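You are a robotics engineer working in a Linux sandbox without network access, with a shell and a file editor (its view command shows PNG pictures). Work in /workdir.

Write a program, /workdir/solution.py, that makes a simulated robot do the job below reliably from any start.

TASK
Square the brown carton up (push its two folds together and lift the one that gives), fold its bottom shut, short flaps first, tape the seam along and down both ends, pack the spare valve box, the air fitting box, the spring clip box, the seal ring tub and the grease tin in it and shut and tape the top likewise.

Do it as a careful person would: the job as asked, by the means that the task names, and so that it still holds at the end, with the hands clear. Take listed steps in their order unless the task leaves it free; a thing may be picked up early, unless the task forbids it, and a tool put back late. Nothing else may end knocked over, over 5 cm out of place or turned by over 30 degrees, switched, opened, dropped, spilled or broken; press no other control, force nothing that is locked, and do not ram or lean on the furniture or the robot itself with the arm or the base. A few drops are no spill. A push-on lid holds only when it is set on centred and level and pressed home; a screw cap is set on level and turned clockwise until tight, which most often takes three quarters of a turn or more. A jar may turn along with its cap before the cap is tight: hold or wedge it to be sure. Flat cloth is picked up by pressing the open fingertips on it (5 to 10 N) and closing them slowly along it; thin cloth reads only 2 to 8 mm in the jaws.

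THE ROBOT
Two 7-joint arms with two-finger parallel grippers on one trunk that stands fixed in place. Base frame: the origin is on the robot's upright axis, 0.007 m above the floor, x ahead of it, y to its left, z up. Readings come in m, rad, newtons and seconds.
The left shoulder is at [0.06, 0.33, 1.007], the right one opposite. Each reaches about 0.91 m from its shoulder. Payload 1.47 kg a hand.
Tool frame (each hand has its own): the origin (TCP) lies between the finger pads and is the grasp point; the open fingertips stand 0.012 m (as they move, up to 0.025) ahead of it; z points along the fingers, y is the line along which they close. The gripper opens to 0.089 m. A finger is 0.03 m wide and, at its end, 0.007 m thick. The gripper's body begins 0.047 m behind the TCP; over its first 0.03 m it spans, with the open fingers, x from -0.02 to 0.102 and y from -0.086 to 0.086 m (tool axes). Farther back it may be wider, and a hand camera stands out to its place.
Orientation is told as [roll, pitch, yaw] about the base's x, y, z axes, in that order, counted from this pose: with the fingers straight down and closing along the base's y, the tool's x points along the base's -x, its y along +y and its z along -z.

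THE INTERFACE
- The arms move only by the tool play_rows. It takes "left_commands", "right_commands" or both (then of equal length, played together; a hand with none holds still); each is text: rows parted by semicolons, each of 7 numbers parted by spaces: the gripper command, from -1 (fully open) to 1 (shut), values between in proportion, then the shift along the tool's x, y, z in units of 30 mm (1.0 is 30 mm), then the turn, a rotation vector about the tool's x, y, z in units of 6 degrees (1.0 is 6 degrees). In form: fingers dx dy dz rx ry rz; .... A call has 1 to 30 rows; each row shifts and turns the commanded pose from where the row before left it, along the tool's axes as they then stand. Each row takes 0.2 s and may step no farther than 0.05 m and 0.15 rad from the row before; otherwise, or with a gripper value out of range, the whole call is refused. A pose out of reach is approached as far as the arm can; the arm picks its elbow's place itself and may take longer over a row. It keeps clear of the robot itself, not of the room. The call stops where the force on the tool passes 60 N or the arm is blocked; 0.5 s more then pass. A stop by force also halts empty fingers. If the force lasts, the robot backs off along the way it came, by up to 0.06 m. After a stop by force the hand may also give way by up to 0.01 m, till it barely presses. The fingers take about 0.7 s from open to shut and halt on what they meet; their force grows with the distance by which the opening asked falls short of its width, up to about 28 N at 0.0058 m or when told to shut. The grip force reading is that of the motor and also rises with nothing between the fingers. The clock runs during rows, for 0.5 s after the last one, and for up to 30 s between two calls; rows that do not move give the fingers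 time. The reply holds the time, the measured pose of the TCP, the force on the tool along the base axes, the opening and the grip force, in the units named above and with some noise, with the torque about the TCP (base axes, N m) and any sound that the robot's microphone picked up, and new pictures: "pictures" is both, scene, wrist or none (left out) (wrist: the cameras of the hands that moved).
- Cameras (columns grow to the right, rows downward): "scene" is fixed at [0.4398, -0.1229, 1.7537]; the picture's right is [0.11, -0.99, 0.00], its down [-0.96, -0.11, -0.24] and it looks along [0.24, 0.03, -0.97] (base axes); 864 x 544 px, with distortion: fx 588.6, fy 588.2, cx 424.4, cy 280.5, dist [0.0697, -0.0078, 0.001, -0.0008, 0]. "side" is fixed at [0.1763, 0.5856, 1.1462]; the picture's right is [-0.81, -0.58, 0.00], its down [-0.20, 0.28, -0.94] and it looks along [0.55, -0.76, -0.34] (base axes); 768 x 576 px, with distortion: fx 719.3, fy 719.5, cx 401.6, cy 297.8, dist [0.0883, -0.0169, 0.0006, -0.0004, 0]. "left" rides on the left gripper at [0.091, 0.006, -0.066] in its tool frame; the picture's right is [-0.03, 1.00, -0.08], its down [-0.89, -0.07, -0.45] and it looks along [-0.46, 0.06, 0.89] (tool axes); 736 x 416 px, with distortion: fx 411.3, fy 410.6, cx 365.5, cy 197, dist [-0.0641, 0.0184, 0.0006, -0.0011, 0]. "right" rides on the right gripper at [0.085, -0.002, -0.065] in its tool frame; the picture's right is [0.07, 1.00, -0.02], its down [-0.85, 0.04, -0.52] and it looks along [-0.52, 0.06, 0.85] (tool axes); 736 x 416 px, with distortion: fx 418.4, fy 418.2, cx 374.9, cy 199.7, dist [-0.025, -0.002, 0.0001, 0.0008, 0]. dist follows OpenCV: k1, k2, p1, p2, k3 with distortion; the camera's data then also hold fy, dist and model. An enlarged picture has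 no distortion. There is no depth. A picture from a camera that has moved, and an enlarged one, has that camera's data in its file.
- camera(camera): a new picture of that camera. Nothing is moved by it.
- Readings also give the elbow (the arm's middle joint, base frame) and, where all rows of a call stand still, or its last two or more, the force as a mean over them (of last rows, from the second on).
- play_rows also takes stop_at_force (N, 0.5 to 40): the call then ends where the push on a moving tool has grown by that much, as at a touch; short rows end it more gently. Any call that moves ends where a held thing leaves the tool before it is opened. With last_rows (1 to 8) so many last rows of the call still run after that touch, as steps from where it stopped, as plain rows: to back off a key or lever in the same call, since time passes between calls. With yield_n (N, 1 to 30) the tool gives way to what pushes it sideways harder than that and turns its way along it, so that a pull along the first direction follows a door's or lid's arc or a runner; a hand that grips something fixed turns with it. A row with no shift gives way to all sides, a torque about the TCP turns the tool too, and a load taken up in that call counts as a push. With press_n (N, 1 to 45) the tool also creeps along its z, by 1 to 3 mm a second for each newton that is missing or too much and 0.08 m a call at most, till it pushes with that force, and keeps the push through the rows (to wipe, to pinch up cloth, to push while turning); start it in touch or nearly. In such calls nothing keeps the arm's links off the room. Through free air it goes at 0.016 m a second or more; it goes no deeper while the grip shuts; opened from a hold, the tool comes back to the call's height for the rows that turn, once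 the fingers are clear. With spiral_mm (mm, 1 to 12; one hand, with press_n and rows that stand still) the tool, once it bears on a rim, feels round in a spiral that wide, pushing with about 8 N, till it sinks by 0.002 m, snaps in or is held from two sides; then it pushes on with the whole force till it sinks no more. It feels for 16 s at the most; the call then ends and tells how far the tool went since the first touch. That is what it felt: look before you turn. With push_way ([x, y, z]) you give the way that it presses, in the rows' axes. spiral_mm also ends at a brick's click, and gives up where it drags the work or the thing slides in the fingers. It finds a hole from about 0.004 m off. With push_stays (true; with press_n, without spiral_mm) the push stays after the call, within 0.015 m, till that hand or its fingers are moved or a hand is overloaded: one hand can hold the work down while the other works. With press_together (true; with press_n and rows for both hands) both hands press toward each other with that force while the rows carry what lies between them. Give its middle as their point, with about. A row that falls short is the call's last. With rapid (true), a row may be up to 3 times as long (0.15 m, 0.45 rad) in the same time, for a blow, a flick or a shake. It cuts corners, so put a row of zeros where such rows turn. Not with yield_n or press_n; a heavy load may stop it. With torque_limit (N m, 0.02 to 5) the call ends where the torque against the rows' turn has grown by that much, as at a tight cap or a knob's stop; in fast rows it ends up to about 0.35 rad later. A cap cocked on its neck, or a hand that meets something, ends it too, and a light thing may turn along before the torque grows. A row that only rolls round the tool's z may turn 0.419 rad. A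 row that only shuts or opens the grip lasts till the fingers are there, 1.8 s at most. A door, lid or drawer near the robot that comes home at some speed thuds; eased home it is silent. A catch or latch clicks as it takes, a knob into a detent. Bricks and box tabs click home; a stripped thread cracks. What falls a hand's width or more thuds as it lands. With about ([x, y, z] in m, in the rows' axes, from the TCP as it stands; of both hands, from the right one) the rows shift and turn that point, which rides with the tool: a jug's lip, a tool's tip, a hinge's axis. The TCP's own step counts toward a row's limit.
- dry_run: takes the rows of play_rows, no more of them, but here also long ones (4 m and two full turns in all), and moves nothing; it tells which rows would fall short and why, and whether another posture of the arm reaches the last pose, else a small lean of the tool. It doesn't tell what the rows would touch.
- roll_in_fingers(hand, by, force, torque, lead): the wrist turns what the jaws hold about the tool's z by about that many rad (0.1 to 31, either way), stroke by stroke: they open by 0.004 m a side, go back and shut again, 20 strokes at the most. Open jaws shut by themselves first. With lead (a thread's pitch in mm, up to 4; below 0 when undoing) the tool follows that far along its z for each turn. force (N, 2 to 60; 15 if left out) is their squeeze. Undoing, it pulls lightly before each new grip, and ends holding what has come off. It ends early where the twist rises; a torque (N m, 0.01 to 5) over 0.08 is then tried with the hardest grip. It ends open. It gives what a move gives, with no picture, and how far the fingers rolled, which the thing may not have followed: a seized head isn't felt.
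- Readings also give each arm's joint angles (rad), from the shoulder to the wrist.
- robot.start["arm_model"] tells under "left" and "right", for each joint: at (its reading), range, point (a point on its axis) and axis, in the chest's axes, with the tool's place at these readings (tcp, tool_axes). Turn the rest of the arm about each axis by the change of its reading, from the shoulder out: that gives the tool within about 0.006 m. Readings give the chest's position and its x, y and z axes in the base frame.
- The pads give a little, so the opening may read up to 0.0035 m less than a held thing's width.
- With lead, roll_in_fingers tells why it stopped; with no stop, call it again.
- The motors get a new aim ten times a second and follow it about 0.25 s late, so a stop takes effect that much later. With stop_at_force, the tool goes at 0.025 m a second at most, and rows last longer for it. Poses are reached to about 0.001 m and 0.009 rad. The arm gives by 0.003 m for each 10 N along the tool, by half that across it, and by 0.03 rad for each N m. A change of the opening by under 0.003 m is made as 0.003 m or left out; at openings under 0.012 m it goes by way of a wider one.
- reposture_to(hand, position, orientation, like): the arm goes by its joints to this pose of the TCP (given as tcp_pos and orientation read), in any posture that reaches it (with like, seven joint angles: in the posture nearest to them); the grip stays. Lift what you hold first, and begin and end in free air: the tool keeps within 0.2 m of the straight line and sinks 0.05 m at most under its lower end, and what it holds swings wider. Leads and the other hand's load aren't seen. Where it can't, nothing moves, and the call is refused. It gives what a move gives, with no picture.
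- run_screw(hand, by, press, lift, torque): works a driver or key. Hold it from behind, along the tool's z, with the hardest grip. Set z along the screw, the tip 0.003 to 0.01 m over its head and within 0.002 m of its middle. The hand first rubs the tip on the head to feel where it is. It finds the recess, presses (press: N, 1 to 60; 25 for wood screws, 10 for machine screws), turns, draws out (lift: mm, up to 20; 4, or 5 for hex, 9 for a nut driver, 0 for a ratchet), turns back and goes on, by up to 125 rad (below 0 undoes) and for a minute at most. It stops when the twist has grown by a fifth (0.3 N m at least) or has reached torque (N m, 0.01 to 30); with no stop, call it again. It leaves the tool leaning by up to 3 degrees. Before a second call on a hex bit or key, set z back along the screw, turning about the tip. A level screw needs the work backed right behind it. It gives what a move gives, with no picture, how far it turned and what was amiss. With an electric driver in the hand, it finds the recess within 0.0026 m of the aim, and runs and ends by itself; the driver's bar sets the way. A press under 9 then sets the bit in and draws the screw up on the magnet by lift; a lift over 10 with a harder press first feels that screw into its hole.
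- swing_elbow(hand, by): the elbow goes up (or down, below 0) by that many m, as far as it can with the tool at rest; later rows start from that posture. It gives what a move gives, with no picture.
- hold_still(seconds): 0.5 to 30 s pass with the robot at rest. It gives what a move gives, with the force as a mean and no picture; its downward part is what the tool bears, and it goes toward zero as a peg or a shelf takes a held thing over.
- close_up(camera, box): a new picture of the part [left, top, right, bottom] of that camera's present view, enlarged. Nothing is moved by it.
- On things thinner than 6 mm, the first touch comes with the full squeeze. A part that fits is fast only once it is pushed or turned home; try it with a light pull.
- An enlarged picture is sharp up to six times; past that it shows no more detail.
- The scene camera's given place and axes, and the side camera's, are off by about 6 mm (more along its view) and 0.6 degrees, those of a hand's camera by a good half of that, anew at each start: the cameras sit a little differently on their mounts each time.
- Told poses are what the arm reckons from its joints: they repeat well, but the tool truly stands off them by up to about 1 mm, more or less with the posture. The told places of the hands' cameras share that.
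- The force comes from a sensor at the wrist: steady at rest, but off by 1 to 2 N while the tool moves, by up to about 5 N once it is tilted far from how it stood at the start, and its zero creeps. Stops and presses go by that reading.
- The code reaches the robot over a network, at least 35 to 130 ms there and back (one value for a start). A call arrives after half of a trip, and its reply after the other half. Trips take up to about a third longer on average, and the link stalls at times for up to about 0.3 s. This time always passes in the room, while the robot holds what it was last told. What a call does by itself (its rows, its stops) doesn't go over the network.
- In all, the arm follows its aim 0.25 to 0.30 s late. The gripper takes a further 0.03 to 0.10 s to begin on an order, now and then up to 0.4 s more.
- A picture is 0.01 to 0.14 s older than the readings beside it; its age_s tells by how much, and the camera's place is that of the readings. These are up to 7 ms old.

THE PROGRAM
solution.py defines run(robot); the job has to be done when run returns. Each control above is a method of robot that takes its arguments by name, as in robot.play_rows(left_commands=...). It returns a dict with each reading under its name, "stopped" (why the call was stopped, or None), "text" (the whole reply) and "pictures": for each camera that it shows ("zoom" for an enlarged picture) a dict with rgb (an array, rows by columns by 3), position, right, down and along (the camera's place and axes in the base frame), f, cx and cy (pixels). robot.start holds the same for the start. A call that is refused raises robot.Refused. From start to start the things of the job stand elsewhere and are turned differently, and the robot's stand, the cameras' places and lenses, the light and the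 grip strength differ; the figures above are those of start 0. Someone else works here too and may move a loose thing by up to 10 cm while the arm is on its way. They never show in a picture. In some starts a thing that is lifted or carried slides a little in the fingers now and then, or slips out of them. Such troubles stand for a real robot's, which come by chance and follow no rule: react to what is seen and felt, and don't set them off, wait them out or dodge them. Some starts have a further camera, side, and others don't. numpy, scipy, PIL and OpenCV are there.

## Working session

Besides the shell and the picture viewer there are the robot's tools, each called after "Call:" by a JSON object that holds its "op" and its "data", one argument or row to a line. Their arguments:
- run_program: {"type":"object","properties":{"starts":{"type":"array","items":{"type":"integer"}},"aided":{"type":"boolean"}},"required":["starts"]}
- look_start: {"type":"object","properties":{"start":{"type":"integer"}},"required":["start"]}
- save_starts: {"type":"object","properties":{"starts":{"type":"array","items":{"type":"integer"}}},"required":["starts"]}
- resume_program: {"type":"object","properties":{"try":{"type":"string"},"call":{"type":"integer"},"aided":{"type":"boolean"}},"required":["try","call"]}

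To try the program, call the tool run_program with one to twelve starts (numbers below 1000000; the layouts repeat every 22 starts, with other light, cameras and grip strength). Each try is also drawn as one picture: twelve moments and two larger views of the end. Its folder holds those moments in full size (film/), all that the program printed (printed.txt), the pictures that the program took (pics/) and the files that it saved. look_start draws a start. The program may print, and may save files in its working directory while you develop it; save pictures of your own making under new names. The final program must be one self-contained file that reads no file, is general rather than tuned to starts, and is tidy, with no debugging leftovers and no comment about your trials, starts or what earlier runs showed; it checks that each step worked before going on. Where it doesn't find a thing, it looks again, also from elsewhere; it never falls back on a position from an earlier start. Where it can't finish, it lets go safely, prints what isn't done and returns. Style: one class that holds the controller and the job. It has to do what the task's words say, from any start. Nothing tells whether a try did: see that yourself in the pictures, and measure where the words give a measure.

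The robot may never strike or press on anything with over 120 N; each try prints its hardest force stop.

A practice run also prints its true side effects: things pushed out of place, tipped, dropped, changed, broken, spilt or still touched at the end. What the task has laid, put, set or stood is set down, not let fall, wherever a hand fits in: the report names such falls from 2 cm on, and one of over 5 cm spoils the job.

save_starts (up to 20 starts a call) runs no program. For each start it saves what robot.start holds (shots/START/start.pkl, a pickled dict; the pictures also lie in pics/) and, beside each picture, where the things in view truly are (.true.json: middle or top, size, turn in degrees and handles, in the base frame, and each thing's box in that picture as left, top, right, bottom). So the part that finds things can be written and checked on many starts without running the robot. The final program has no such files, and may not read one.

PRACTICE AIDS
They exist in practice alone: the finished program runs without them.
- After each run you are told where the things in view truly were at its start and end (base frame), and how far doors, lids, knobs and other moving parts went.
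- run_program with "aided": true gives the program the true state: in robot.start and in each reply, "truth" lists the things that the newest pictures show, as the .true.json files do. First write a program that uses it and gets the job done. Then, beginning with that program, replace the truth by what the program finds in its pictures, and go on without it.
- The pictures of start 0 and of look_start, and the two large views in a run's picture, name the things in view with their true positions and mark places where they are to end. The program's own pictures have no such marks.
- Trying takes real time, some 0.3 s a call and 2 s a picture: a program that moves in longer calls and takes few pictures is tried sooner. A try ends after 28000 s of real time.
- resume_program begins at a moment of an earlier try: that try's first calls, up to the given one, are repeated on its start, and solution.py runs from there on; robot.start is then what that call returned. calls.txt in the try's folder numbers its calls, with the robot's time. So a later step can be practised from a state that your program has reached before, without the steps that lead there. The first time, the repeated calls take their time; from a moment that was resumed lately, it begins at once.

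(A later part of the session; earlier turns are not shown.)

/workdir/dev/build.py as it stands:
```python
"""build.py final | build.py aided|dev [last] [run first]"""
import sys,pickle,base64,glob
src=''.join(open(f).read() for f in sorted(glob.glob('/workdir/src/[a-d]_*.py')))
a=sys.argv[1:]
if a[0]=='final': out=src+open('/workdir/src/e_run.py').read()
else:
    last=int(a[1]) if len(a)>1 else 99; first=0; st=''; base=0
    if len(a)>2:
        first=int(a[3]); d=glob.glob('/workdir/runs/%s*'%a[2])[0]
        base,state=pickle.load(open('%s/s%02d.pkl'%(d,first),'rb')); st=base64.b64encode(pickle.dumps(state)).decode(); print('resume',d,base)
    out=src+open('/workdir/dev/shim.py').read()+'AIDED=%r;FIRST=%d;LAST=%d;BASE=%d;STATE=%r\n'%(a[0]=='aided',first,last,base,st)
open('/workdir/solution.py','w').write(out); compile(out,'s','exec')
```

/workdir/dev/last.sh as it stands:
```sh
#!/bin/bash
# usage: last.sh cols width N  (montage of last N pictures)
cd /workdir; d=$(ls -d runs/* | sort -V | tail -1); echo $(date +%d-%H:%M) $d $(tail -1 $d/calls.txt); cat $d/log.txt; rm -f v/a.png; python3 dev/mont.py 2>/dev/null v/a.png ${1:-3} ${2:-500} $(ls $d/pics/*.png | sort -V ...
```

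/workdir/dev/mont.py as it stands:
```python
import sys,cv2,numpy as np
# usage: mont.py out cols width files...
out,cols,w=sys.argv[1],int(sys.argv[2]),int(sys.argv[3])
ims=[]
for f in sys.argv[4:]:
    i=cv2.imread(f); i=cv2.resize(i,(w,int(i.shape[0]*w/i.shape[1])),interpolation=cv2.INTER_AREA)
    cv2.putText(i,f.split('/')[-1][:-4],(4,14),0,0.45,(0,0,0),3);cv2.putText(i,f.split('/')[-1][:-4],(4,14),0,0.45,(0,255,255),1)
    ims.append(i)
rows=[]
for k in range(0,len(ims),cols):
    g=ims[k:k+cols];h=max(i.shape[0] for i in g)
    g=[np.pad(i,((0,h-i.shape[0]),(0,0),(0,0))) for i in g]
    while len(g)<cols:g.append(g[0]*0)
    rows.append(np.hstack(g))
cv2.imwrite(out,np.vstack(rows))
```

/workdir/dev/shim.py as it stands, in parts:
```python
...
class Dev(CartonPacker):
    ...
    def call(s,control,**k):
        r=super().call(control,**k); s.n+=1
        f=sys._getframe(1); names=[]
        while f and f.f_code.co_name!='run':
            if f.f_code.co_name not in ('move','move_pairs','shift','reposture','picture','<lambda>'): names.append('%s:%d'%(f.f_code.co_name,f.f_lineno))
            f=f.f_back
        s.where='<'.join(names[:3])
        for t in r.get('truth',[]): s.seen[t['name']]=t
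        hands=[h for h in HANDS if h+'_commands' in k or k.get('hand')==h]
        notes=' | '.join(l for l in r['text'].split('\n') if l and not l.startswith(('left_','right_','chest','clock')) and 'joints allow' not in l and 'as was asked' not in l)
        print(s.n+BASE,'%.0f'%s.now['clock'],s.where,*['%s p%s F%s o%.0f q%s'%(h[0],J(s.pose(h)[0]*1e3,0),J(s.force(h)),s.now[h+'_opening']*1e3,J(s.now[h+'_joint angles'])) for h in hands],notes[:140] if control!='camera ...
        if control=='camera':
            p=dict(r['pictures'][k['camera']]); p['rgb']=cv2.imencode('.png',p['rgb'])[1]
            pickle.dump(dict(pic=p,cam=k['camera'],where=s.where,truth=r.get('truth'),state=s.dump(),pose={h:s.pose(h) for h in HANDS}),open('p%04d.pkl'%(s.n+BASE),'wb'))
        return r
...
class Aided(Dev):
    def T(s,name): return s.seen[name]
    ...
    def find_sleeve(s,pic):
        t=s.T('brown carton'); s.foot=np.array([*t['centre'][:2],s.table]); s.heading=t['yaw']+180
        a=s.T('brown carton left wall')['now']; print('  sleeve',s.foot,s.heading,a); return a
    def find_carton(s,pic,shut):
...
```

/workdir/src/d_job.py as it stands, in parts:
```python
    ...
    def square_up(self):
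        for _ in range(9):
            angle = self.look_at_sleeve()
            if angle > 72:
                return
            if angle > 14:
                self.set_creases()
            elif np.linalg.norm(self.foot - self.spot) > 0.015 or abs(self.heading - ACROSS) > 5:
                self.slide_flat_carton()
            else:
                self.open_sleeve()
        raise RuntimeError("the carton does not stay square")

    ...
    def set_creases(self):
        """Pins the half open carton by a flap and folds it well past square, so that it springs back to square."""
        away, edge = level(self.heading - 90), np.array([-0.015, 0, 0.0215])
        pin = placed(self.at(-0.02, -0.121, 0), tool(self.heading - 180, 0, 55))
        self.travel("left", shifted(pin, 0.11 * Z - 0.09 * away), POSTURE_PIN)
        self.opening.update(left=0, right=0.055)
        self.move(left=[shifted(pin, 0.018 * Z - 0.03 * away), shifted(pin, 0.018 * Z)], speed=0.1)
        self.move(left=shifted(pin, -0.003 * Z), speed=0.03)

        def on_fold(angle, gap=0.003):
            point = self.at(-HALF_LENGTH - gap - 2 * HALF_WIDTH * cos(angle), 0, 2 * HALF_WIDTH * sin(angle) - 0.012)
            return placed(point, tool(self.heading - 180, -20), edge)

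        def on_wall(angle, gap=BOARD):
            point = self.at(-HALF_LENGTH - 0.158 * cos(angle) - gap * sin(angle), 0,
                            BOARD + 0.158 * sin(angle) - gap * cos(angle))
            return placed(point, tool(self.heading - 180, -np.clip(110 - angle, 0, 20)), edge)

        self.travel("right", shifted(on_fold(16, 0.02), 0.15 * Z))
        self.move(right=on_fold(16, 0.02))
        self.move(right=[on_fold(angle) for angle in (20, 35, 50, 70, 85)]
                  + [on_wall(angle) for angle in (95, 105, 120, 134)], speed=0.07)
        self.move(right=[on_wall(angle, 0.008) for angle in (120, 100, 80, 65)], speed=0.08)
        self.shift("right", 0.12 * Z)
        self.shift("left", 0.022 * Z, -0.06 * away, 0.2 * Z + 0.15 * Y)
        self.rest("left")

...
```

```bash
cd /workdir && dev/last.sh 3 500 9; grep -v "pick\|park\|look_for" runs/034*/trace.txt | cut -c1-230 | sed 's/ q\[[^]]*\]//g' | sed -n '1,62p'
```

```text
04-13:46 runs/034_start0 151 281.2 s camera
STEP 0 find the things call 0 t 0
  sleeve [ 0.663 -0.14   0.76 ] 87.0 2.0
  sleeve [ 0.663  -0.14    0.7538] 87.0 2.0
  table 0.7538 [ 0.6243 -0.0842  0.7538] [('[1.00 0.05 0.00]', 0.487), ('[0.05 -1.00 0.00]', -0.43)]
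STEP 1 make room call 9 t 19
STEP 2 square the carton up call 55 t 89
  sleeve [ 0.663  -0.14    0.7538] 87.0 2.0
  sleeve [ 0.629  -0.087   0.7538] 89.0 2.0
  sleeve [ 0.629  -0.088   0.7538] 89.0 38.5
  sleeve [ 0.63   -0.089   0.7538] 89.0 65.1
  sleeve [ 0.631  -0.09    0.7538] 89.0 72.9
STEP 3 stand it bottom up call 106 t 200
  carton off [-27.3 87.2 0.0] -4.0 {'back wall': 123.0, 'right wall': 57.0, 'left wall': 57.0}
  carton off [-27.3 87.2 0.0] -64.0 {'back wall': 123.0, 'right wall': 57.0, 'left wall': 57.0}
  carton off [-27.3 87.2 0.0] -64.0 {'back wall': 123.0, 'right wall': 57.0, 'left wall': 57.0}
  carton off [-27.3 87.2 0.0] -64.0 {'back wall': 123.0, 'right wall': 57.0, 'left wall': 57.0}
FAIL 149 RuntimeError('the carton could not be turned') ['stand_bottom_up:755', 'turn_askew:734']
{'back wall': 123.0, 'right wall': 57.0, 'left wall': 57.0}
{'back wall': 123.0, 'right wall': 57.0, 'left wall': 57.0}
1 4 travel:326<rest:345<get_bearings:406 l p[570 240 1219] F[-0.3 -0.8 -0.5] o89 
2 7 travel:326<rest:345<get_bearings:406 r p[570 -500 1220] F[0.4 -0.3 -1.4] o89 
3 7 get_bearings:407 
4 7 get_bearings:407 
5 10 travel:326<get_bearings:414 l p[825 411 907] F[-0.2 0.0 0.8] o89 
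6 11 get_bearings:416 l p[825 411 816] F[-0.1 0.1 0.4] o0 
7 14 get_bearings:417 l p[824 411 780] F[-0.4 -0.2 0.6] o0 
8 16 get_bearings:421 l p[825 411 879] F[-0.2 -0.2 0.4] o0 
9 19 travel:326<rest:345<get_bearings:422 l p[571 240 1220] F[-0.4 -0.3 0.0] o0 
32 57 travel:326<look_closely:380<pull:550 l p[810 85 901] F[-0.5 -0.8 0.1] o50 
33 59 fingers:316<look_closely:381<pull:550 l p[810 85 901] F[-0.4 -0.7 0.0] o88 
34 59 look_closely:383<pull:550<rearrange:543 
35 60 travel:326<drag:356<pull:552 l p[861 68 908] F[-0.3 -0.8 0.2] o88 
36 61 drag:358<pull:552<rearrange:543 l p[861 68 833] F[-0.5 -0.8 0.2] o0 
37 63 press_down:349<drag:359<pull:552 l p[861 68 819] F[-0.4 -0.9 1.0] o0 
38 64 press_down:351<drag:359<pull:552 l p[863 67 819] F[-1.2 -0.3 5.2] o0 
39 66 drag:360<pull:552<rearrange:543 l p[756 52 819] F[0.4 -0.8 5.4] o0 
40 68 drag:361<pull:552<rearrange:543 l p[754 52 912] F[-0.5 -0.8 0.1] o0 
56 91 travel:326<overlook_carton:370<look_at_sleeve:387 r p[554 -143 1214] F[0.7 -0.1 -1.0] o89 
57 91 overlook_carton:373<look_at_sleeve:387<square_up:610 
58 93 travel:326<drag:356<slide_flat_carton:625 r p[669 -225 871] F[0.4 0.0 -0.6] o89 
59 94 drag:358<slide_flat_carton:625<square_up:616 r p[668 -226 796] F[0.3 0.2 -0.3] o89 
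60 96 press_down:349<drag:359<slide_flat_carton:625 r p[668 -226 781] F[0.3 0.5 0.6] o89 
61 97 press_down:351<drag:359<slide_flat_carton:625 r p[669 -226 781] F[-1.4 -0.1 6.6] o89 
62 98 drag:360<slide_flat_carton:625<square_up:616 r p[637 -170 781] F[2.6 -0.8 4.5] o89 
63 100 drag:361<slide_flat_carton:625<square_up:616 r p[634 -169 876] F[0.3 0.0 -0.5] o89 
64 101 travel:326<overlook_carton:370<look_at_sleeve:387 r p[554 -144 1214] F[0.9 -0.2 -1.0] o89 
65 101 overlook_carton:373<look_at_sleeve:387<square_up:610 
66 104 travel:326<open_sleeve:641<square_up:618 l p[632 64 876] F[0.3 -0.1 0.1] o53 
67 106 travel:326<open_sleeve:641<square_up:618 r p[624 -408 876] F[0.1 0.1 0.0] o89 
68 108 open_sleeve:643<square_up:618 l p[631 65 796] F[0.4 -0.2 -0.1] o56 r p[623 -408 796] F[-0.2 0.1 -0.3] o55 
69 110 open_sleeve:644<square_up:618 l p[632 64 778] F[0.2 -0.2 0.4] o56 r p[623 -408 778] F[0.0 0.3 -0.2] o55 
70 113 open_sleeve:645<square_up:618 l p[635 46 776] F[-0.9 19.5 4.7] o55 r p[622 -392 776] F[-0.3 -20.2 -0.6] o55 
71 120 open_sleeve:647<square_up:618 l p[632 56 822] F[0.2 0.8 -0.9] o54 r p[626 -239 928] F[0.0 -1.3 -1.1] o55 
72 121 open_sleeve:647<square_up:618 l p[631 69 823] F[0.3 0.8 -0.7] o54 r p[627 -202 925] F[-0.1 -1.6 -1.1] o55 
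73 124 open_sleeve:648<square_up:618 l p[632 72 777] F[0.2 -0.3 0.1] o54 r p[623 -400 840] F[-0.2 0.5 0.1] o55 
74 127 open_sleeve:649<square_up:618 l p[632 102 926] F[0.1 -0.4 -0.1] o54 r p[623 -432 990] F[0.3 0.1 -0.4] o55 
75 129 travel:326<rest:345<open_sleeve:651 l p[570 240 1219] F[-0.6 -0.9 -0.1] o54 
76 131 travel:326<overlook_carton:370<look_at_sleeve:387 r p[554 -145 1213] F[0.7 -0.2 -1.6] o55 
77 132 fingers:316<overlook_carton:372<look_at_sleeve:387 r p[554 -144 1214] F[0.4 -0.3 -1.5] o89 
78 132 overlook_carton:373<look_at_sleeve:387<square_up:610 
79 136 travel:326<set_creases:657<square_up:614 l p[398 -104 878] F[-0.9 -0.7 -0.1] o54 
80 138 set_creases:659<square_up:614 l p[488 -105 785] F[-0.6 -1.0 -0.3] o0 
81 139 set_creases:660<square_up:614 l p[489 -107 776] F[-3.5 4.5 19.6] o0 
82 142 travel:326<set_creases:671<square_up:614 r p[624 -411 954] F[0.6 0.0 -1.2] o89 
83 144 set_creases:672<square_up:614 r p[623 -414 804] F[0.3 0.2 -1.2] o55 
84 151 set_creases:673<square_up:614 r p[627 -139 912] F[0.4 -0.6 0.0] o55 
85 152 set_creases:673<square_up:614 r p[628 -118 897] F[0.2 -0.7 0.3] o55 
86 156 set_creases:675<square_up:614 r p[624 -305 912] F[0.4 -0.2 -1.1] o55 
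87 157 set_creases:676<square_up:614 r p[625 -306 1031] F[0.5 -0.1 -1.7] o55 
88 160 set_creases:677<square_up:614 l p[428 46 986] F[-0.1 -1.0 -0.4] o0 
89 163 travel:326<rest:345<set_creases:678 l p[570 241 1221] F[-0.1 -0.5 0.0] o0 
90 165 travel:326<overlook_carton:370<look_at_sleeve:387 r p[555 -144 1214] F[0.8 -0.2 -1.8] o55 
91 166 fingers:316<overlook_carton:372<look_at_sleeve:387 r p[555 -144 1214] F[0.5 -0.1 -1.7] o89 
92 166 overlook_carton:373<look_at_sleeve:387<square_up:610 
93 169 travel:326<set_creases:657<square_up:614 l p[399 -105 878] F[-0.1 -0.7 -0.3] o0 
94 171 set_creases:659<square_up:614 l p[489 -106 785] F[-0.5 -0.8 -0.2] o0 
95 173 set_creases:660<square_up:614 l p[490 -108 776] F[-3.6 5.0 20.0] o0 
96 174 travel:326<set_creases:671<square_up:614 r p[625 -413 954] F[0.5 0.2 -1.1] o89 
97 177 set_creases:672<square_up:614 r p[624 -415 805] F[0.5 0.0 -1.3] o55 
98 184 set_creases:673<square_up:614 r p[629 -139 910] F[0.8 -0.5 0.3] o55 
99 185 set_creases:673<square_up:614 r p[629 -119 895] F[0.2 -0.5 -0.2] o55 
```

View /workdir/runs/034_start0/film.png

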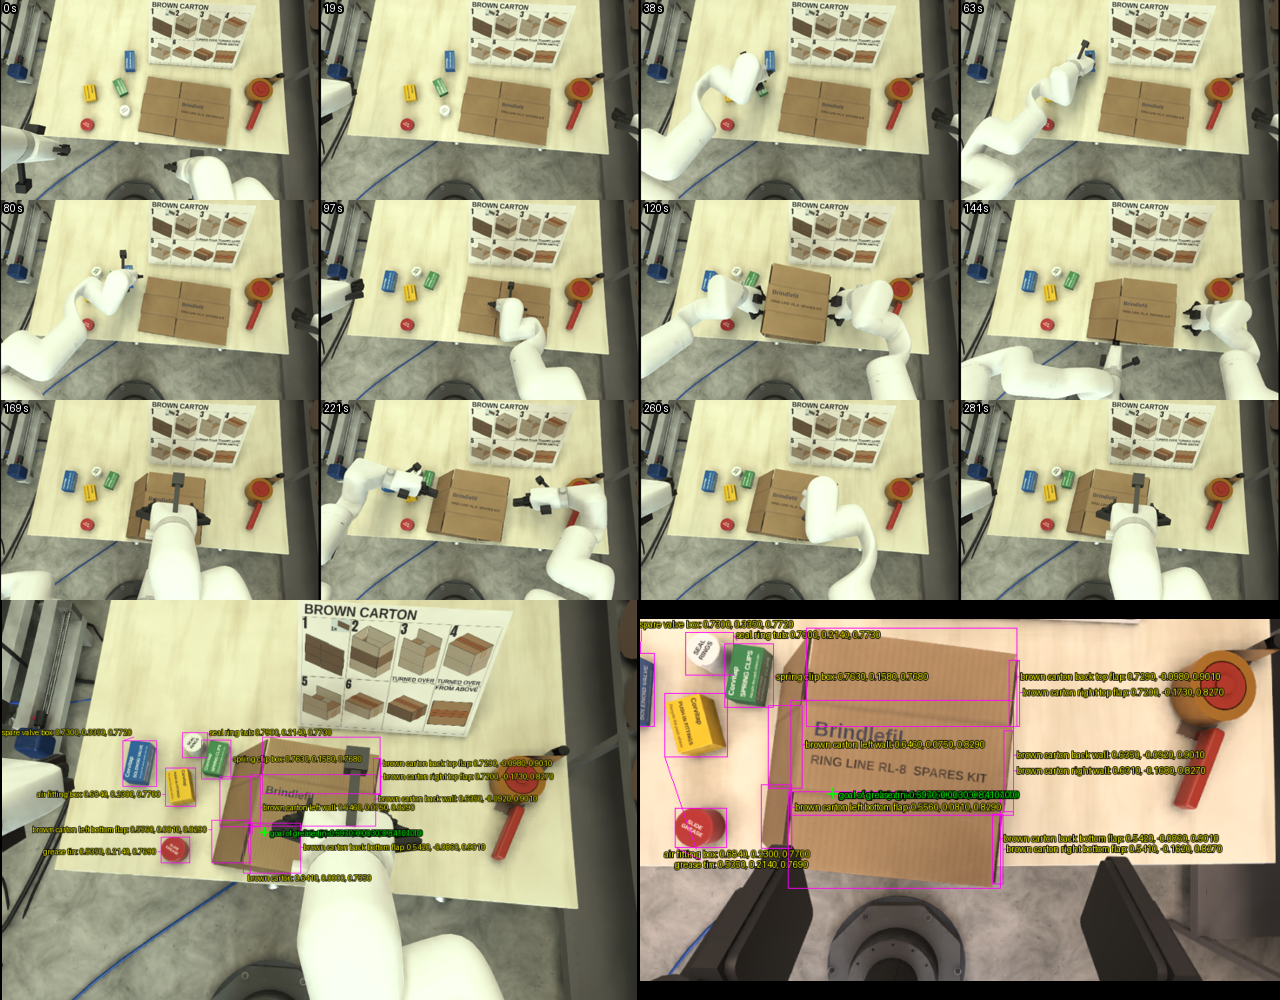

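```bash
cd /workdir && cut -c1-200 runs/015*/log.txt | head -70; ls runs/015*; cat runs/015*/calls.txt | tail -26 | tr '\n' ';'
```

```text
[5] pin l F[-4.5 5.7 21.0] e[1.0 -1.6 12.6] 
   T  {'brown carton': ([0.663, -0.137, 0.755], -93.0, 0), 'right wall': 28.5, 'back wall': 151.5, 'left wall': 28.5}
[11] 85 l F[-4.2 4.7 20.6] e[1.2 -1.7 12.6] r F[0.3 -1.2 -1.2] e[0.1 -1.2 0.6] 
   T  {'brown carton': ([0.663, -0.137, 0.755], -93.0, 0), 'right wall': 84.9, 'back wall': 95.1, 'left wall': 84.9}
[12] 95 l F[-4.4 4.8 20.9] e[1.2 -1.8 12.6] r F[0.6 -0.8 0.1] e[-0.5 -1.2 0.0] 
   T  {'brown carton': ([0.663, -0.137, 0.755], -93.0, 0), 'right wall': 95.1, 'back wall': 84.9, 'left wall': 95.1}
[13] 105 l F[-3.9 4.1 20.5] e[1.3 -1.8 12.6] r F[-0.4 -1.1 -0.6] e[-1.2 -1.2 0.1] 
   T  {'brown carton': ([0.663, -0.137, 0.755], -93.0, 0), 'right wall': 105.1, 'back wall': 74.9, 'left wall': 105.1}
[14] 120 l F[-4.3 4.7 20.8] e[1.3 -1.8 12.6] r F[-0.1 -0.4 0.1] e[-1.3 -0.8 -0.8] 
   T  {'brown carton': ([0.664, -0.137, 0.755], -93.0, 0), 'right wall': 120.3, 'back wall': 59.7}
[15] 135 l F[-4.2 4.5 20.7] e[1.3 -1.8 12.6] r F[-0.6 -1.9 0.5] e[-0.8 -1.0 0.3] 
   T  {'brown carton': ([0.664, -0.137, 0.755], -93.0, 0), 'right wall': 135.0, 'back wall': 45.0}
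[16] 150 l F[4.0 4.0 18.0] e[7.9 0.9 12.3] r F[3.8 -12.2 21.9] e[9.5 -10.2 19.2] 
   T  {'brown carton': ([0.676, -0.115, 0.755], -85.0, 0), 'right wall': 135.0, 'back wall': 45.0}
[18] 135 r F[0.6 0.0 0.1] e[0.0 0.0 0.0] stopped in row 4 (right hand): the held thing left the tool; the commanded pose is now the measured one
   T  {'brown carton': ([0.675, -0.114, 0.755], -85.0, 0), 'right wall': 132.2, 'back wall': 47.8}
[19] 115 r F[0.2 -0.5 -0.4] e[-0.6 1.0 -0.2] 
   T  {'brown carton': ([0.675, -0.113, 0.755], -86.0, 0), 'right wall': 108.1, 'back wall': 71.9, 'left wall': 108.1}
[20] 95 r F[0.3 0.1 -0.8] e[-0.7 0.4 0.1] 
   T  {'brown carton': ([0.675, -0.113, 0.755], -86.0, 0), 'right wall': 87.7, 'back wall': 92.3, 'left wall': 87.7}
[21] 75 r F[0.1 -0.3 -1.4] e[-0.3 0.6 -0.6] 
   T  {'brown carton': ([0.675, -0.113, 0.755], -86.0, 0), 'right wall': 84.0, 'left wall': 84.0, 'back wall': 96.0}
[22] 55 r F[0.5 0.1 -1.0] e[-1.1 0.2 -1.2] 
   T  {'brown carton': ([0.675, -0.113, 0.755], -86.0, 0), 'right wall': 84.0, 'left wall': 84.0, 'back wall': 96.0}
   T  {'brown carton': ([0.675, -0.113, 0.755], -86.0, 0), 'right wall': 84.0, 'left wall': 84.0, 'back wall': 96.0}
calls.txt
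film
film.png
log.txt
pics
printed.txt
solution.py
45 83.7 s hold_still;46 83.8 s camera;47 83.9 s camera;48 86.3 s play_rows;49 89.4 s reposture_to;50 90.9 s play_rows;51 92.4 s play_rows;52 92.4 s camera;53 94.1 s play_rows;54 95.1 s play_rows;55 96.7 s play_rows;56 99.1 s play_rows;57 100.5 s play_rows;58 102.5 s play_rows;59 103.8 s play_rows;60 105.3 s play_rows;61 106.7 s play_rows;62 108.9 s play_rows;63 109.0 s camera;64 110.6 s play_rows;65 113.2 s play_rows;66 115.0 s play_rows;67 116.6 s play_rows;68 118.3 s play_rows;69 128.8 s hold_still;70 128.9 s camera;
```

View /workdir/v/a.png

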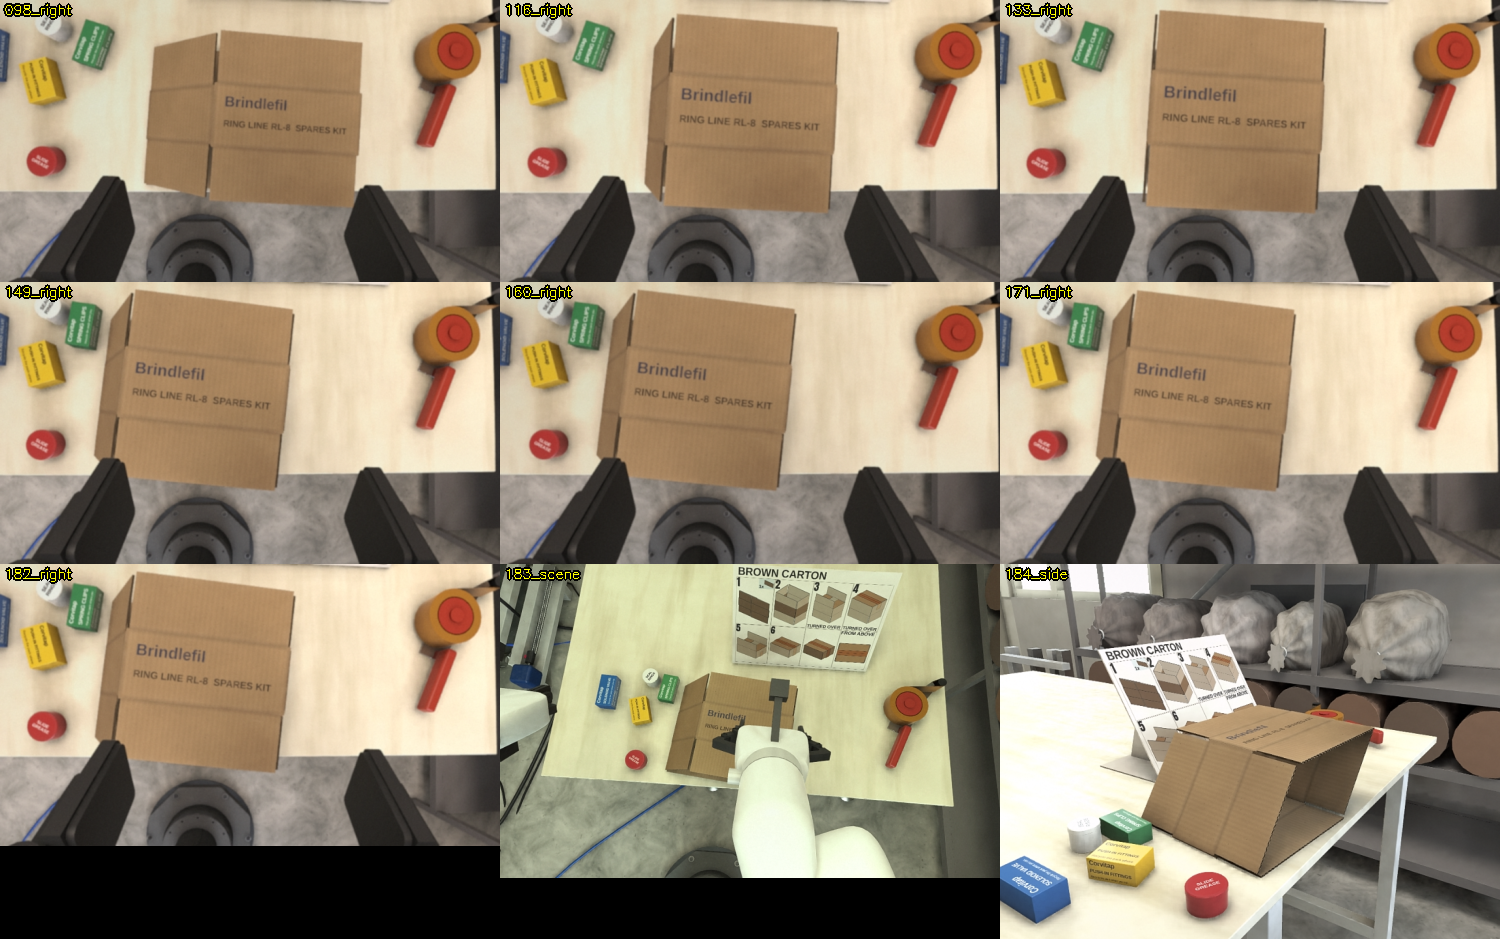

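```bash
cd /workdir && python3 - <<'E'
s=open('src/d_job.py').read()
s=s.replace("""(95, 105, 120, 134)], speed=0.07)
""","""(95, 105, 120, 135)], speed=0.07)
        self.call("hold_still", seconds=14)
""")
s=s.replace("if angle > 72:","if angle > 81:")
open('src/d_job.py','w').write(s)
E
cat > dev/tr.sh <<'E'
#!/bin/bash
# tr.sh from to [run]: trace lines without joints
cd /workdir; d=$(ls -d runs/${3}* | sort -V | tail -1); awk -v a=$1 -v b=$2 '$1>=a && $1<=b' $d/trace.txt | sed 's/ q\[[^]]*\]//g; s/travel:[0-9]*</T</; s/; the commanded pose is now the measured one//; s/<[a-z_]*:[0-9]*<[a-z_]*:[0-9]*//' | cut -c1-200
E
chmod +x dev/tr.sh; python3 dev/build.py aided 4 034 2
```

```text
resume /workdir/runs/034_start0 55
```

Call:
{"op": "resume_program", "data": {
  "try": "034_start0",
  "call": 55,
  "aided": true
}}

```text
start 0: the program ran to its end; ended at 92 s after 4 calls; force stops 0; side effects: none; picture: runs/035_start0/film.png
truly, at the start (base frame, m): brown carton middle [0.663, -0.14, 0.755], turned -93.0 degrees; spare valve box middle [0.867, 0.066, 0.772], turned 9.0 degrees; brown carton inside top [0.618, -0.138, 0.841], turned -93.0 degrees; air fitting box middle [0.684, 0.23, 0.77], turned -161.0 degrees; spring clip box middle [0.73, 0.094, 0.768], turned 33.0 degrees; seal ring tub middle [0.617, 0.053, 0.773], turned -44.0 degrees; grease tin middle [0.535, 0.214, 0.769], turned -116.0 degrees; brown carton back bottom flap middle [0.56, -0.305, 0.764], turned to 0.0 degrees (shut 90.0, open 0.0); brown carton front bottom flap middle [0.569, -0.135, 0.755], turned to 0.0 degrees (shut 90.0, open 0.0); brown carton right bottom flap middle [0.562, -0.34, 0.758], turned to -0.0 degrees (shut 90.0, open 0.0); brown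 carton left bottom flap middle [0.575, -0.1, 0.761], turned to 0.0 degrees (shut 90.0, open 0.0); brown carton back wall middle [0.654, -0.31, 0.764], turned to 178.0 degrees (shut 90.0, open 0.0); brown carton left wall middle [0.664, -0.105, 0.761], turned to 2.0 degrees (shut 90.0, open 0.0); brown carton back top flap middle [0.747, -0.315, 0.764], turned to 0.0 degrees (shut 90.0, open 0.0)
truly, at the end (base frame, m): brown carton middle [0.663, -0.14, 0.755], turned -93.0 degrees; spare valve box middle [0.73, 0.335, 0.772], turned 1.0 degrees; brown carton inside top [0.618, -0.138, 0.841], turned -93.0 degrees; air fitting box middle [0.684, 0.23, 0.77], turned -161.0 degrees; spring clip box middle [0.759, 0.141, 0.768], turned -15.0 degrees; seal ring tub middle [0.79, 0.214, 0.773], turned -26.0 degrees; grease tin middle [0.535, 0.214, 0.769], turned -116.0 degrees
truly, parts that move: brown carton back bottom flap turns from 90 (shut) to 0 (open) degrees: 0 at the start, 0 to 0 on the way, 0 at the end; brown carton front bottom flap turns from 90 (shut) to 0 (open) degrees: 0 at the start, 0 to 0 on the way, 0 at the end; brown carton right bottom flap turns from 90 (shut) to 0 (open) degrees: -0 at the start, -0 to -0 on the way, -0 at the end; brown carton left bottom flap turns from 90 (shut) to 0 (open) degrees: 0 at the start, 0 to 0 on the way, 0 at the end; brown carton back wall turns from 90 (shut) to 0 (open) degrees: 178 at the start, 178 to 178 on the way, 178 at the end; brown carton left wall turns from 90 (shut) to 0 (open) degrees: 2 at the start, 2 to 2 on the way, 2 at the end; brown carton back top flap turns from 90 (shut) to 0 (open) degrees: 0 at the start, 0 to 0 on the way, 0 at the end; brown carton left top flap turns from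 90 (shut) to 0 (open) degrees: 0 at the start, 0 to 0 on the way, 0 at the end
```

```bash
cd /workdir && cat runs/035*/log.txt; python3 - <<'E'
s=open('dev/shim.py').read()
s=s.replace("a=s.T('brown carton left wall')['now']","a=s.seen.get('brown carton left wall',{'now':2})['now']")
s=s.replace("        for t in r.get('truth',[]): s.seen[t['name']]=t\n","""        for t in r.get('truth',[]):
            s.seen[t['name']]=t
            if t['name'].endswith('right wall'): s.seen['brown carton left wall']=t
            if t['name'].endswith('back wall'): s.seen['brown carton left wall']=dict(now=180-t['now'])
""")
open('dev/shim.py','w').write(s)
E
python3 dev/build.py aided 4 034 2
```

```text
STEP 2 square the carton up call 55 t 89
FAIL 57 KeyError('brown carton left wall') ['square_up:610', 'look_at_sleeve:387', 'find_sleeve:1068', 'T:1057']
{}
{}
resume /workdir/runs/034_start0 55
```

Call:
{"op": "resume_program", "data": {
  "try": "034_start0",
  "call": 55,
  "aided": true
}}

```text
start 0: the program ran to its end; ended at 258 s after 77 calls; force stops 0; side effects: sp carton back bottom is still touched; sp carton front bottom is still touched; picture: runs/036_start0/film.png
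truly, at the start (base frame, m): brown carton middle [0.663, -0.14, 0.755], turned -93.0 degrees; spare valve box middle [0.867, 0.066, 0.772], turned 9.0 degrees; brown carton inside top [0.618, -0.138, 0.841], turned -93.0 degrees; air fitting box middle [0.684, 0.23, 0.77], turned -161.0 degrees; spring clip box middle [0.73, 0.094, 0.768], turned 33.0 degrees; seal ring tub middle [0.617, 0.053, 0.773], turned -44.0 degrees; grease tin middle [0.535, 0.214, 0.769], turned -116.0 degrees; brown carton back bottom flap middle [0.56, -0.305, 0.764], turned to 0.0 degrees (shut 90.0, open 0.0); brown carton front bottom flap middle [0.569, -0.135, 0.755], turned to 0.0 degrees (shut 90.0, open 0.0); brown carton right bottom flap middle [0.562, -0.34, 0.758], turned to -0.0 degrees (shut 90.0, open 0.0); brown carton left bottom flap middle [0.575, -0.1, 0.761], turned to 0.0 degrees (shut 90.0, open 0.0); brown carton back wall middle [0.654, -0.31, 0.764], turned to 178.0 degrees (shut 90.0, open 0.0); brown carton left wall middle [0.664, -0.105, 0.761], turned to 2.0 degrees (shut 90.0, open 0.0); brown carton back top flap middle [0.747, -0.315, 0.764], turned to 0.0 degrees (shut 90.0, open 0.0)
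truly, at the end (base frame, m): brown carton middle [0.577, -0.162, 0.889], turned -32.0 degrees; spare valve box middle [0.73, 0.335, 0.772], turned 1.0 degrees; brown carton inside top [0.624, -0.089, 0.934], turned -32.0 degrees; air fitting box middle [0.684, 0.23, 0.77], turned -161.0 degrees; spring clip box middle [0.759, 0.141, 0.768], turned -15.0 degrees; seal ring tub middle [0.79, 0.214, 0.773], turned -26.0 degrees; grease tin middle [0.535, 0.214, 0.769], turned -116.0 degrees; brown carton left bottom flap middle [0.558, -0.048, 0.936], turned to 90.0 degrees (shut 90.0, open 0.0); brown carton left wall middle [0.522, -0.024, 0.889], turned to 89.1 degrees (shut 90.0, open 0.0); brown carton front bottom flap middle [0.6, -0.126, 0.94], turned to 90.3 degrees (shut 90.0, open 0.0); brown carton back bottom flap middle [0.649, -0.054, 0.94], turned to 90.3 degrees (shut 90.0, open 0.0); brown carton back wall middle [0.673, -0.017, 0.889], turned to 90.9 degrees (shut 90.0, open 0.0); brown carton right bottom flap middle [0.692, -0.132, 0.936], turned to 90.0 degrees (shut 90.0, open 0.0); brown carton left top flap middle [0.522, -0.024, 0.799], turned to 0.0 degrees (shut 90.0, open 0.0); brown carton front top flap middle [0.579, -0.16, 0.795], turned to 3.2 degrees (shut 90.0, open 0.0); brown carton back top flap middle [0.673, -0.016, 0.795], turned to -1.9 degrees (shut 90.0, open 0.0)
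truly, parts that move: brown carton back bottom flap turns from 90 (shut) to 0 (open) degrees: 0 at the start, 0 to 90.3 on the way, 90.3 at the end; brown carton front bottom flap turns from 90 (shut) to 0 (open) degrees: 0 at the start, -1.5 to 90.3 on the way, 90.3 at the end; brown carton right bottom flap turns from 90 (shut) to 0 (open) degrees: -0 at the start, -0.1 to 95 on the way, 90 at the end; brown carton left bottom flap turns from 90 (shut) to 0 (open) degrees: 0 at the start, 0 to 99 on the way, 90 at the end; brown carton back wall turns from 90 (shut) to 0 (open) degrees: 178 at the start, 45 to 178 on the way, 90.9 at the end; brown carton left wall turns from 90 (shut) to 0 (open) degrees: 2 at the start, 2 to 135 on the way, 89.1 at the end; brown carton back top flap turns from 90 (shut) to 0 (open) degrees: 0 at the start, -1.9 to 1.1 on the way, -1.9 at the end; brown carton front top flap turns from 90 (shut) to 0 (open) degrees: 0 at the start, -0.3 to 4.1 on the way, 3.2 at the end
```

```bash
cd /workdir && cat runs/036*/log.txt; dev/tr.sh 94 140; python3 dev/build.py aided 6 036 5
```

```text
STEP 2 square the carton up call 55 t 89
  sleeve [ 0.663  -0.14    0.7538] 87.0 2
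  sleeve [ 0.636  -0.088   0.7538] 86.0 2.0
  sleeve [ 0.629  -0.086   0.7538] 85.0 38.7
  sleeve [ 0.63   -0.087   0.7538] 85.0 93.1
STEP 3 stand it bottom up call 93 t 175
  carton off [-0.3 1.2 0.0] 0.0 {'right wall': 89.7, 'back wall': 90.3, 'left wall': 89.7, 'frontT': 1.4}
  carton off [0.7 -0.8 0.0] 0.0 {'left wall': 80.6, 'back wall': 99.4, 'right wall': 80.6}
STEP 4 fold the bottom shut call 116 t 223
END 132 {'leftB': 90.0, 'left wall': 89.1, 'frontB': 90.3, 'backB': 90.3, 'back wall': 90.9, 'rightB': 90.0, 'frontT': 3.2, 'backT': -1.9}
94 179 T l p[613 122 995] F[-0.2 -1.7 0.4] o0 
95 183 T r p[576 -290 995] F[1.7 0.1 -3.7] o89 
96 185 tip_over:699<stand_bottom_up:755 l p[610 102 874] F[0.1 -1.6 0.2] o0 r p[578 -270 874] F[1.9 -0.3 -3.5] o0 
97 187 tip_over:701<stand_bottom_up:755 l p[608 62 874] F[-0.1 6.9 1.8] o0 r p[582 -230 874] F[0.2 -8.7 -2.7] o0 
98 192 tip_over:704<stand_bottom_up:755 l p[658 62 936] F[0.2 7.4 0.1] o0 r p[657 -230 937] F[1.3 -8.9 -2.7] o0 
99 193 tip_over:709<stand_bottom_up:755 l p[659 63 926] F[0.0 8.3 5.0] o0 r p[658 -230 926] F[2.6 -8.1 2.1] o0 
100 195 tip_over:710<stand_bottom_up:755 l p[656 92 926] F[0.0 -1.5 0.4] o0 r p[656 -261 925] F[1.1 -0.1 -2.2] o0 
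101 199 tip_over:711<stand_bottom_up:755 l p[588 122 995] F[-0.2 -1.7 0.4] o0 r p[589 -291 995] F[1.6 -0.1 -3.2] o0 
102 200 tip_over:712<stand_bottom_up:755 l p[588 142 1086] F[0.1 -1.6 0.4] o0 r p[589 -311 1086] F[1.8 -0.1 -3.2] o0 
103 203 T l p[570 240 1220] F[-0.1 -0.9 0.0] o0 
104 207 T r p[554 -144 1214] F[0.8 0.1 -1.8] o0 
105 208 fingers:316 r p[554 -144 1214] F[1.0 0.2 -1.7] o89 
106 208 overlook_carton:373 
107 211 T r p[537 -83 1102] F[0.3 0.4 -0.5] o89 
108 212 fingers:316 r p[537 -83 1102] F[0.4 0.3 -0.3] o60 
109 214 turn_askew:726<stand_bottom_up:756 r p[537 -83 1011] F[0.3 0.2 -0.4] o60 
110 215 fingers:316 r p[537 -83 1011] F[0.1 0.2 -0.5] o4 
111 218 turn_askew:728<stand_bottom_up:756 r p[581 -160 1011] F[0.5 0.1 -0.5] o4 
112 219 fingers:316 r p[581 -160 1011] F[0.7 0.2 -0.5] o40 
113 220 turn_askew:730<stand_bottom_up:756 r p[581 -159 1100] F[0.6 0.2 -0.9] o40 
114 222 T r p[555 -144 1214] F[0.7 0.1 -1.9] o40 
115 223 fingers:316 r p[555 -144 1214] F[1.0 0.1 -1.8] o89 
116 223 overlook_carton:373 
117 226 T<fold_shut:794 r p[694 -154 1083] F[0.8 0.1 -1.0] o89 
118 227 fingers:316<fold_shut:795 r p[694 -154 1083] F[0.8 0.2 -1.0] o89 
119 228 T<fold_shut:796 l p[469 -26 1079] F[-0.1 -1.2 0.5] o0 
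120 229 fingers:316<fold_shut:797 l p[469 -26 1079] F[-0.2 -1.2 0.3] o0 
121 231 fold_shut:798 l p[468 -26 1010] F[0.2 -1.8 -0.3] o0 r p[692 -153 1013] F[0.2 -0.1 -1.6] o89 
122 235 fold_shut:800 l p[538 -67 957] F[-0.6 -1.1 1.7] o0 r p[614 -106 947] F[2.9 -2.0 3.9] o89 
123 237 fold_shut:802 l p[485 -36 1106] F[-0.3 -1.1 -0.1] o0 
124 240 fold_shut:805 l p[601 30 1081] F[-0.1 -1.0 0.2] o0 
125 243 fold_shut:806 l p[569 -25 1023] F[-2.5 1.2 5.8] o0 
126 245 fold_shut:807 r p[599 -128 1059] F[0.7 0.3 -1.3] o89 
127 247 fold_shut:809 r p[601 -185 1071] F[1.1 0.1 -1.5] o0 
128 252 fold_shut:810 r p[647 -110 969] F[1.1 -2.6 3.3] o0 
129 253 fold_shut:811 r p[635 -125 969] F[2.2 4.0 6.3] o0 
130 255 fold_shut:812 l p[558 -47 970] F[-0.6 -2.3 3.3] o0 
131 257 fold_shut:813 l p[557 -48 964] F[-8.4 3.7 21.6] o0 
132 258 fold_shut:814 r p[582 -216 1092] F[0.9 -0.1 -1.6] o0 
resume /workdir/runs/036_start0 132
```

Call:
{"op": "resume_program", "data": {
  "try": "036_start0",
  "call": 132,
  "aided": true
}}

```text
start 0: the program ran to its end; ended at 434 s after 87 calls; force stops 0; side effects: none; picture: runs/037_start0/film.png
truly, at the start (base frame, m): brown carton middle [0.663, -0.14, 0.755], turned -93.0 degrees; spare valve box middle [0.867, 0.066, 0.772], turned 9.0 degrees; brown carton inside top [0.618, -0.138, 0.841], turned -93.0 degrees; air fitting box middle [0.684, 0.23, 0.77], turned -161.0 degrees; spring clip box middle [0.73, 0.094, 0.768], turned 33.0 degrees; seal ring tub middle [0.617, 0.053, 0.773], turned -44.0 degrees; grease tin middle [0.535, 0.214, 0.769], turned -116.0 degrees; brown carton back bottom flap middle [0.56, -0.305, 0.764], turned to 0.0 degrees (shut 90.0, open 0.0); brown carton front bottom flap middle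 [0.569, -0.135, 0.755], turned to 0.0 degrees (shut 90.0, open 0.0); brown carton right bottom flap middle [0.562, -0.34, 0.758], turned to -0.0 degrees (shut 90.0, open 0.0); brown carton left bottom flap middle [0.575, -0.1, 0.761], turned to 0.0 degrees (shut 90.0, open 0.0); brown carton back wall middle [0.654, -0.31, 0.764], turned to 178.0 degrees (shut 90.0, open 0.0); brown carton left wall middle [0.664, -0.105, 0.761], turned to 2.0 degrees (shut 90.0, open 0.0); brown carton back top flap middle [0.747, -0.315, 0.764], turned to 0.0 degrees (shut 90.0, open 0.0)
truly, at the end (base frame, m): brown carton middle [0.667, -0.009, 0.805], turned -30.0 degrees; spare valve box middle [0.73, 0.335, 0.772], turned 1.0 degrees; brown carton inside top [0.624, -0.084, 0.761], turned -30.0 degrees; air fitting box middle [0.684, 0.23, 0.77], turned -161.0 degrees; spring clip box middle [0.759, 0.141, 0.768], turned -15.0 degrees; seal ring tub middle [0.79, 0.214, 0.773], turned -26.0 degrees; grease tin middle [0.535, 0.214, 0.769], turned -116.0 degrees; brown carton back top flap middle [0.582, -0.16, 0.899], turned to -0.1 degrees (shut 90.0, open 0.0); brown carton left top flap middle [0.519, -0.023, 0.895], turned to 0.0 degrees (shut 90.0, open 0.0); brown carton front top flap middle [0.668, -0.008, 0.899], turned to -0.5 degrees (shut 90.0, open 0.0); brown carton right top flap middle [0.73, -0.145, 0.895], turned to -0.0 degrees (shut 90.0, open 0.0); brown carton back wall middle [0.582, -0.16, 0.805], turned to 90.9 degrees (shut 90.0, open 0.0); brown carton left wall middle [0.519, -0.023, 0.805], turned to 89.1 degrees (shut 90.0, open 0.0); brown carton right wall middle [0.73, -0.146, 0.805], turned to 89.1 degrees (shut 90.0, open 0.0)
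truly, parts that move: brown carton back bottom flap turns from 90 (shut) to 0 (open) degrees: 0 at the start, 0 to 90.3 on the way, 90.2 at the end; brown carton front bottom flap turns from 90 (shut) to 0 (open) degrees: 0 at the start, -1.5 to 90.3 on the way, 90.2 at the end; brown carton right bottom flap turns from 90 (shut) to 0 (open) degrees: -0 at the start, -0.1 to 95 on the way, 89.9 at the end; brown carton left bottom flap turns from 90 (shut) to 0 (open) degrees: 0 at the start, 0 to 99 on the way, 89.9 at the end; brown carton back wall turns from 90 (shut) to 0 (open) degrees: 178 at the start, 45 to 178 on the way, 90.9 at the end; brown carton left wall turns from 90 (shut) to 0 (open) degrees: 2 at the start, 2 to 109.5 on the way, 89.1 at the end; brown carton back top flap turns from 90 (shut) to 0 (open) degrees: 0 at the start, -1.9 to 1.2 on the way, -0.1 at the end; brown carton right wall turns from 90 (shut) to 0 (open) degrees: 2 at the start, 2 to 135 on the way, 89.1 at the end
```

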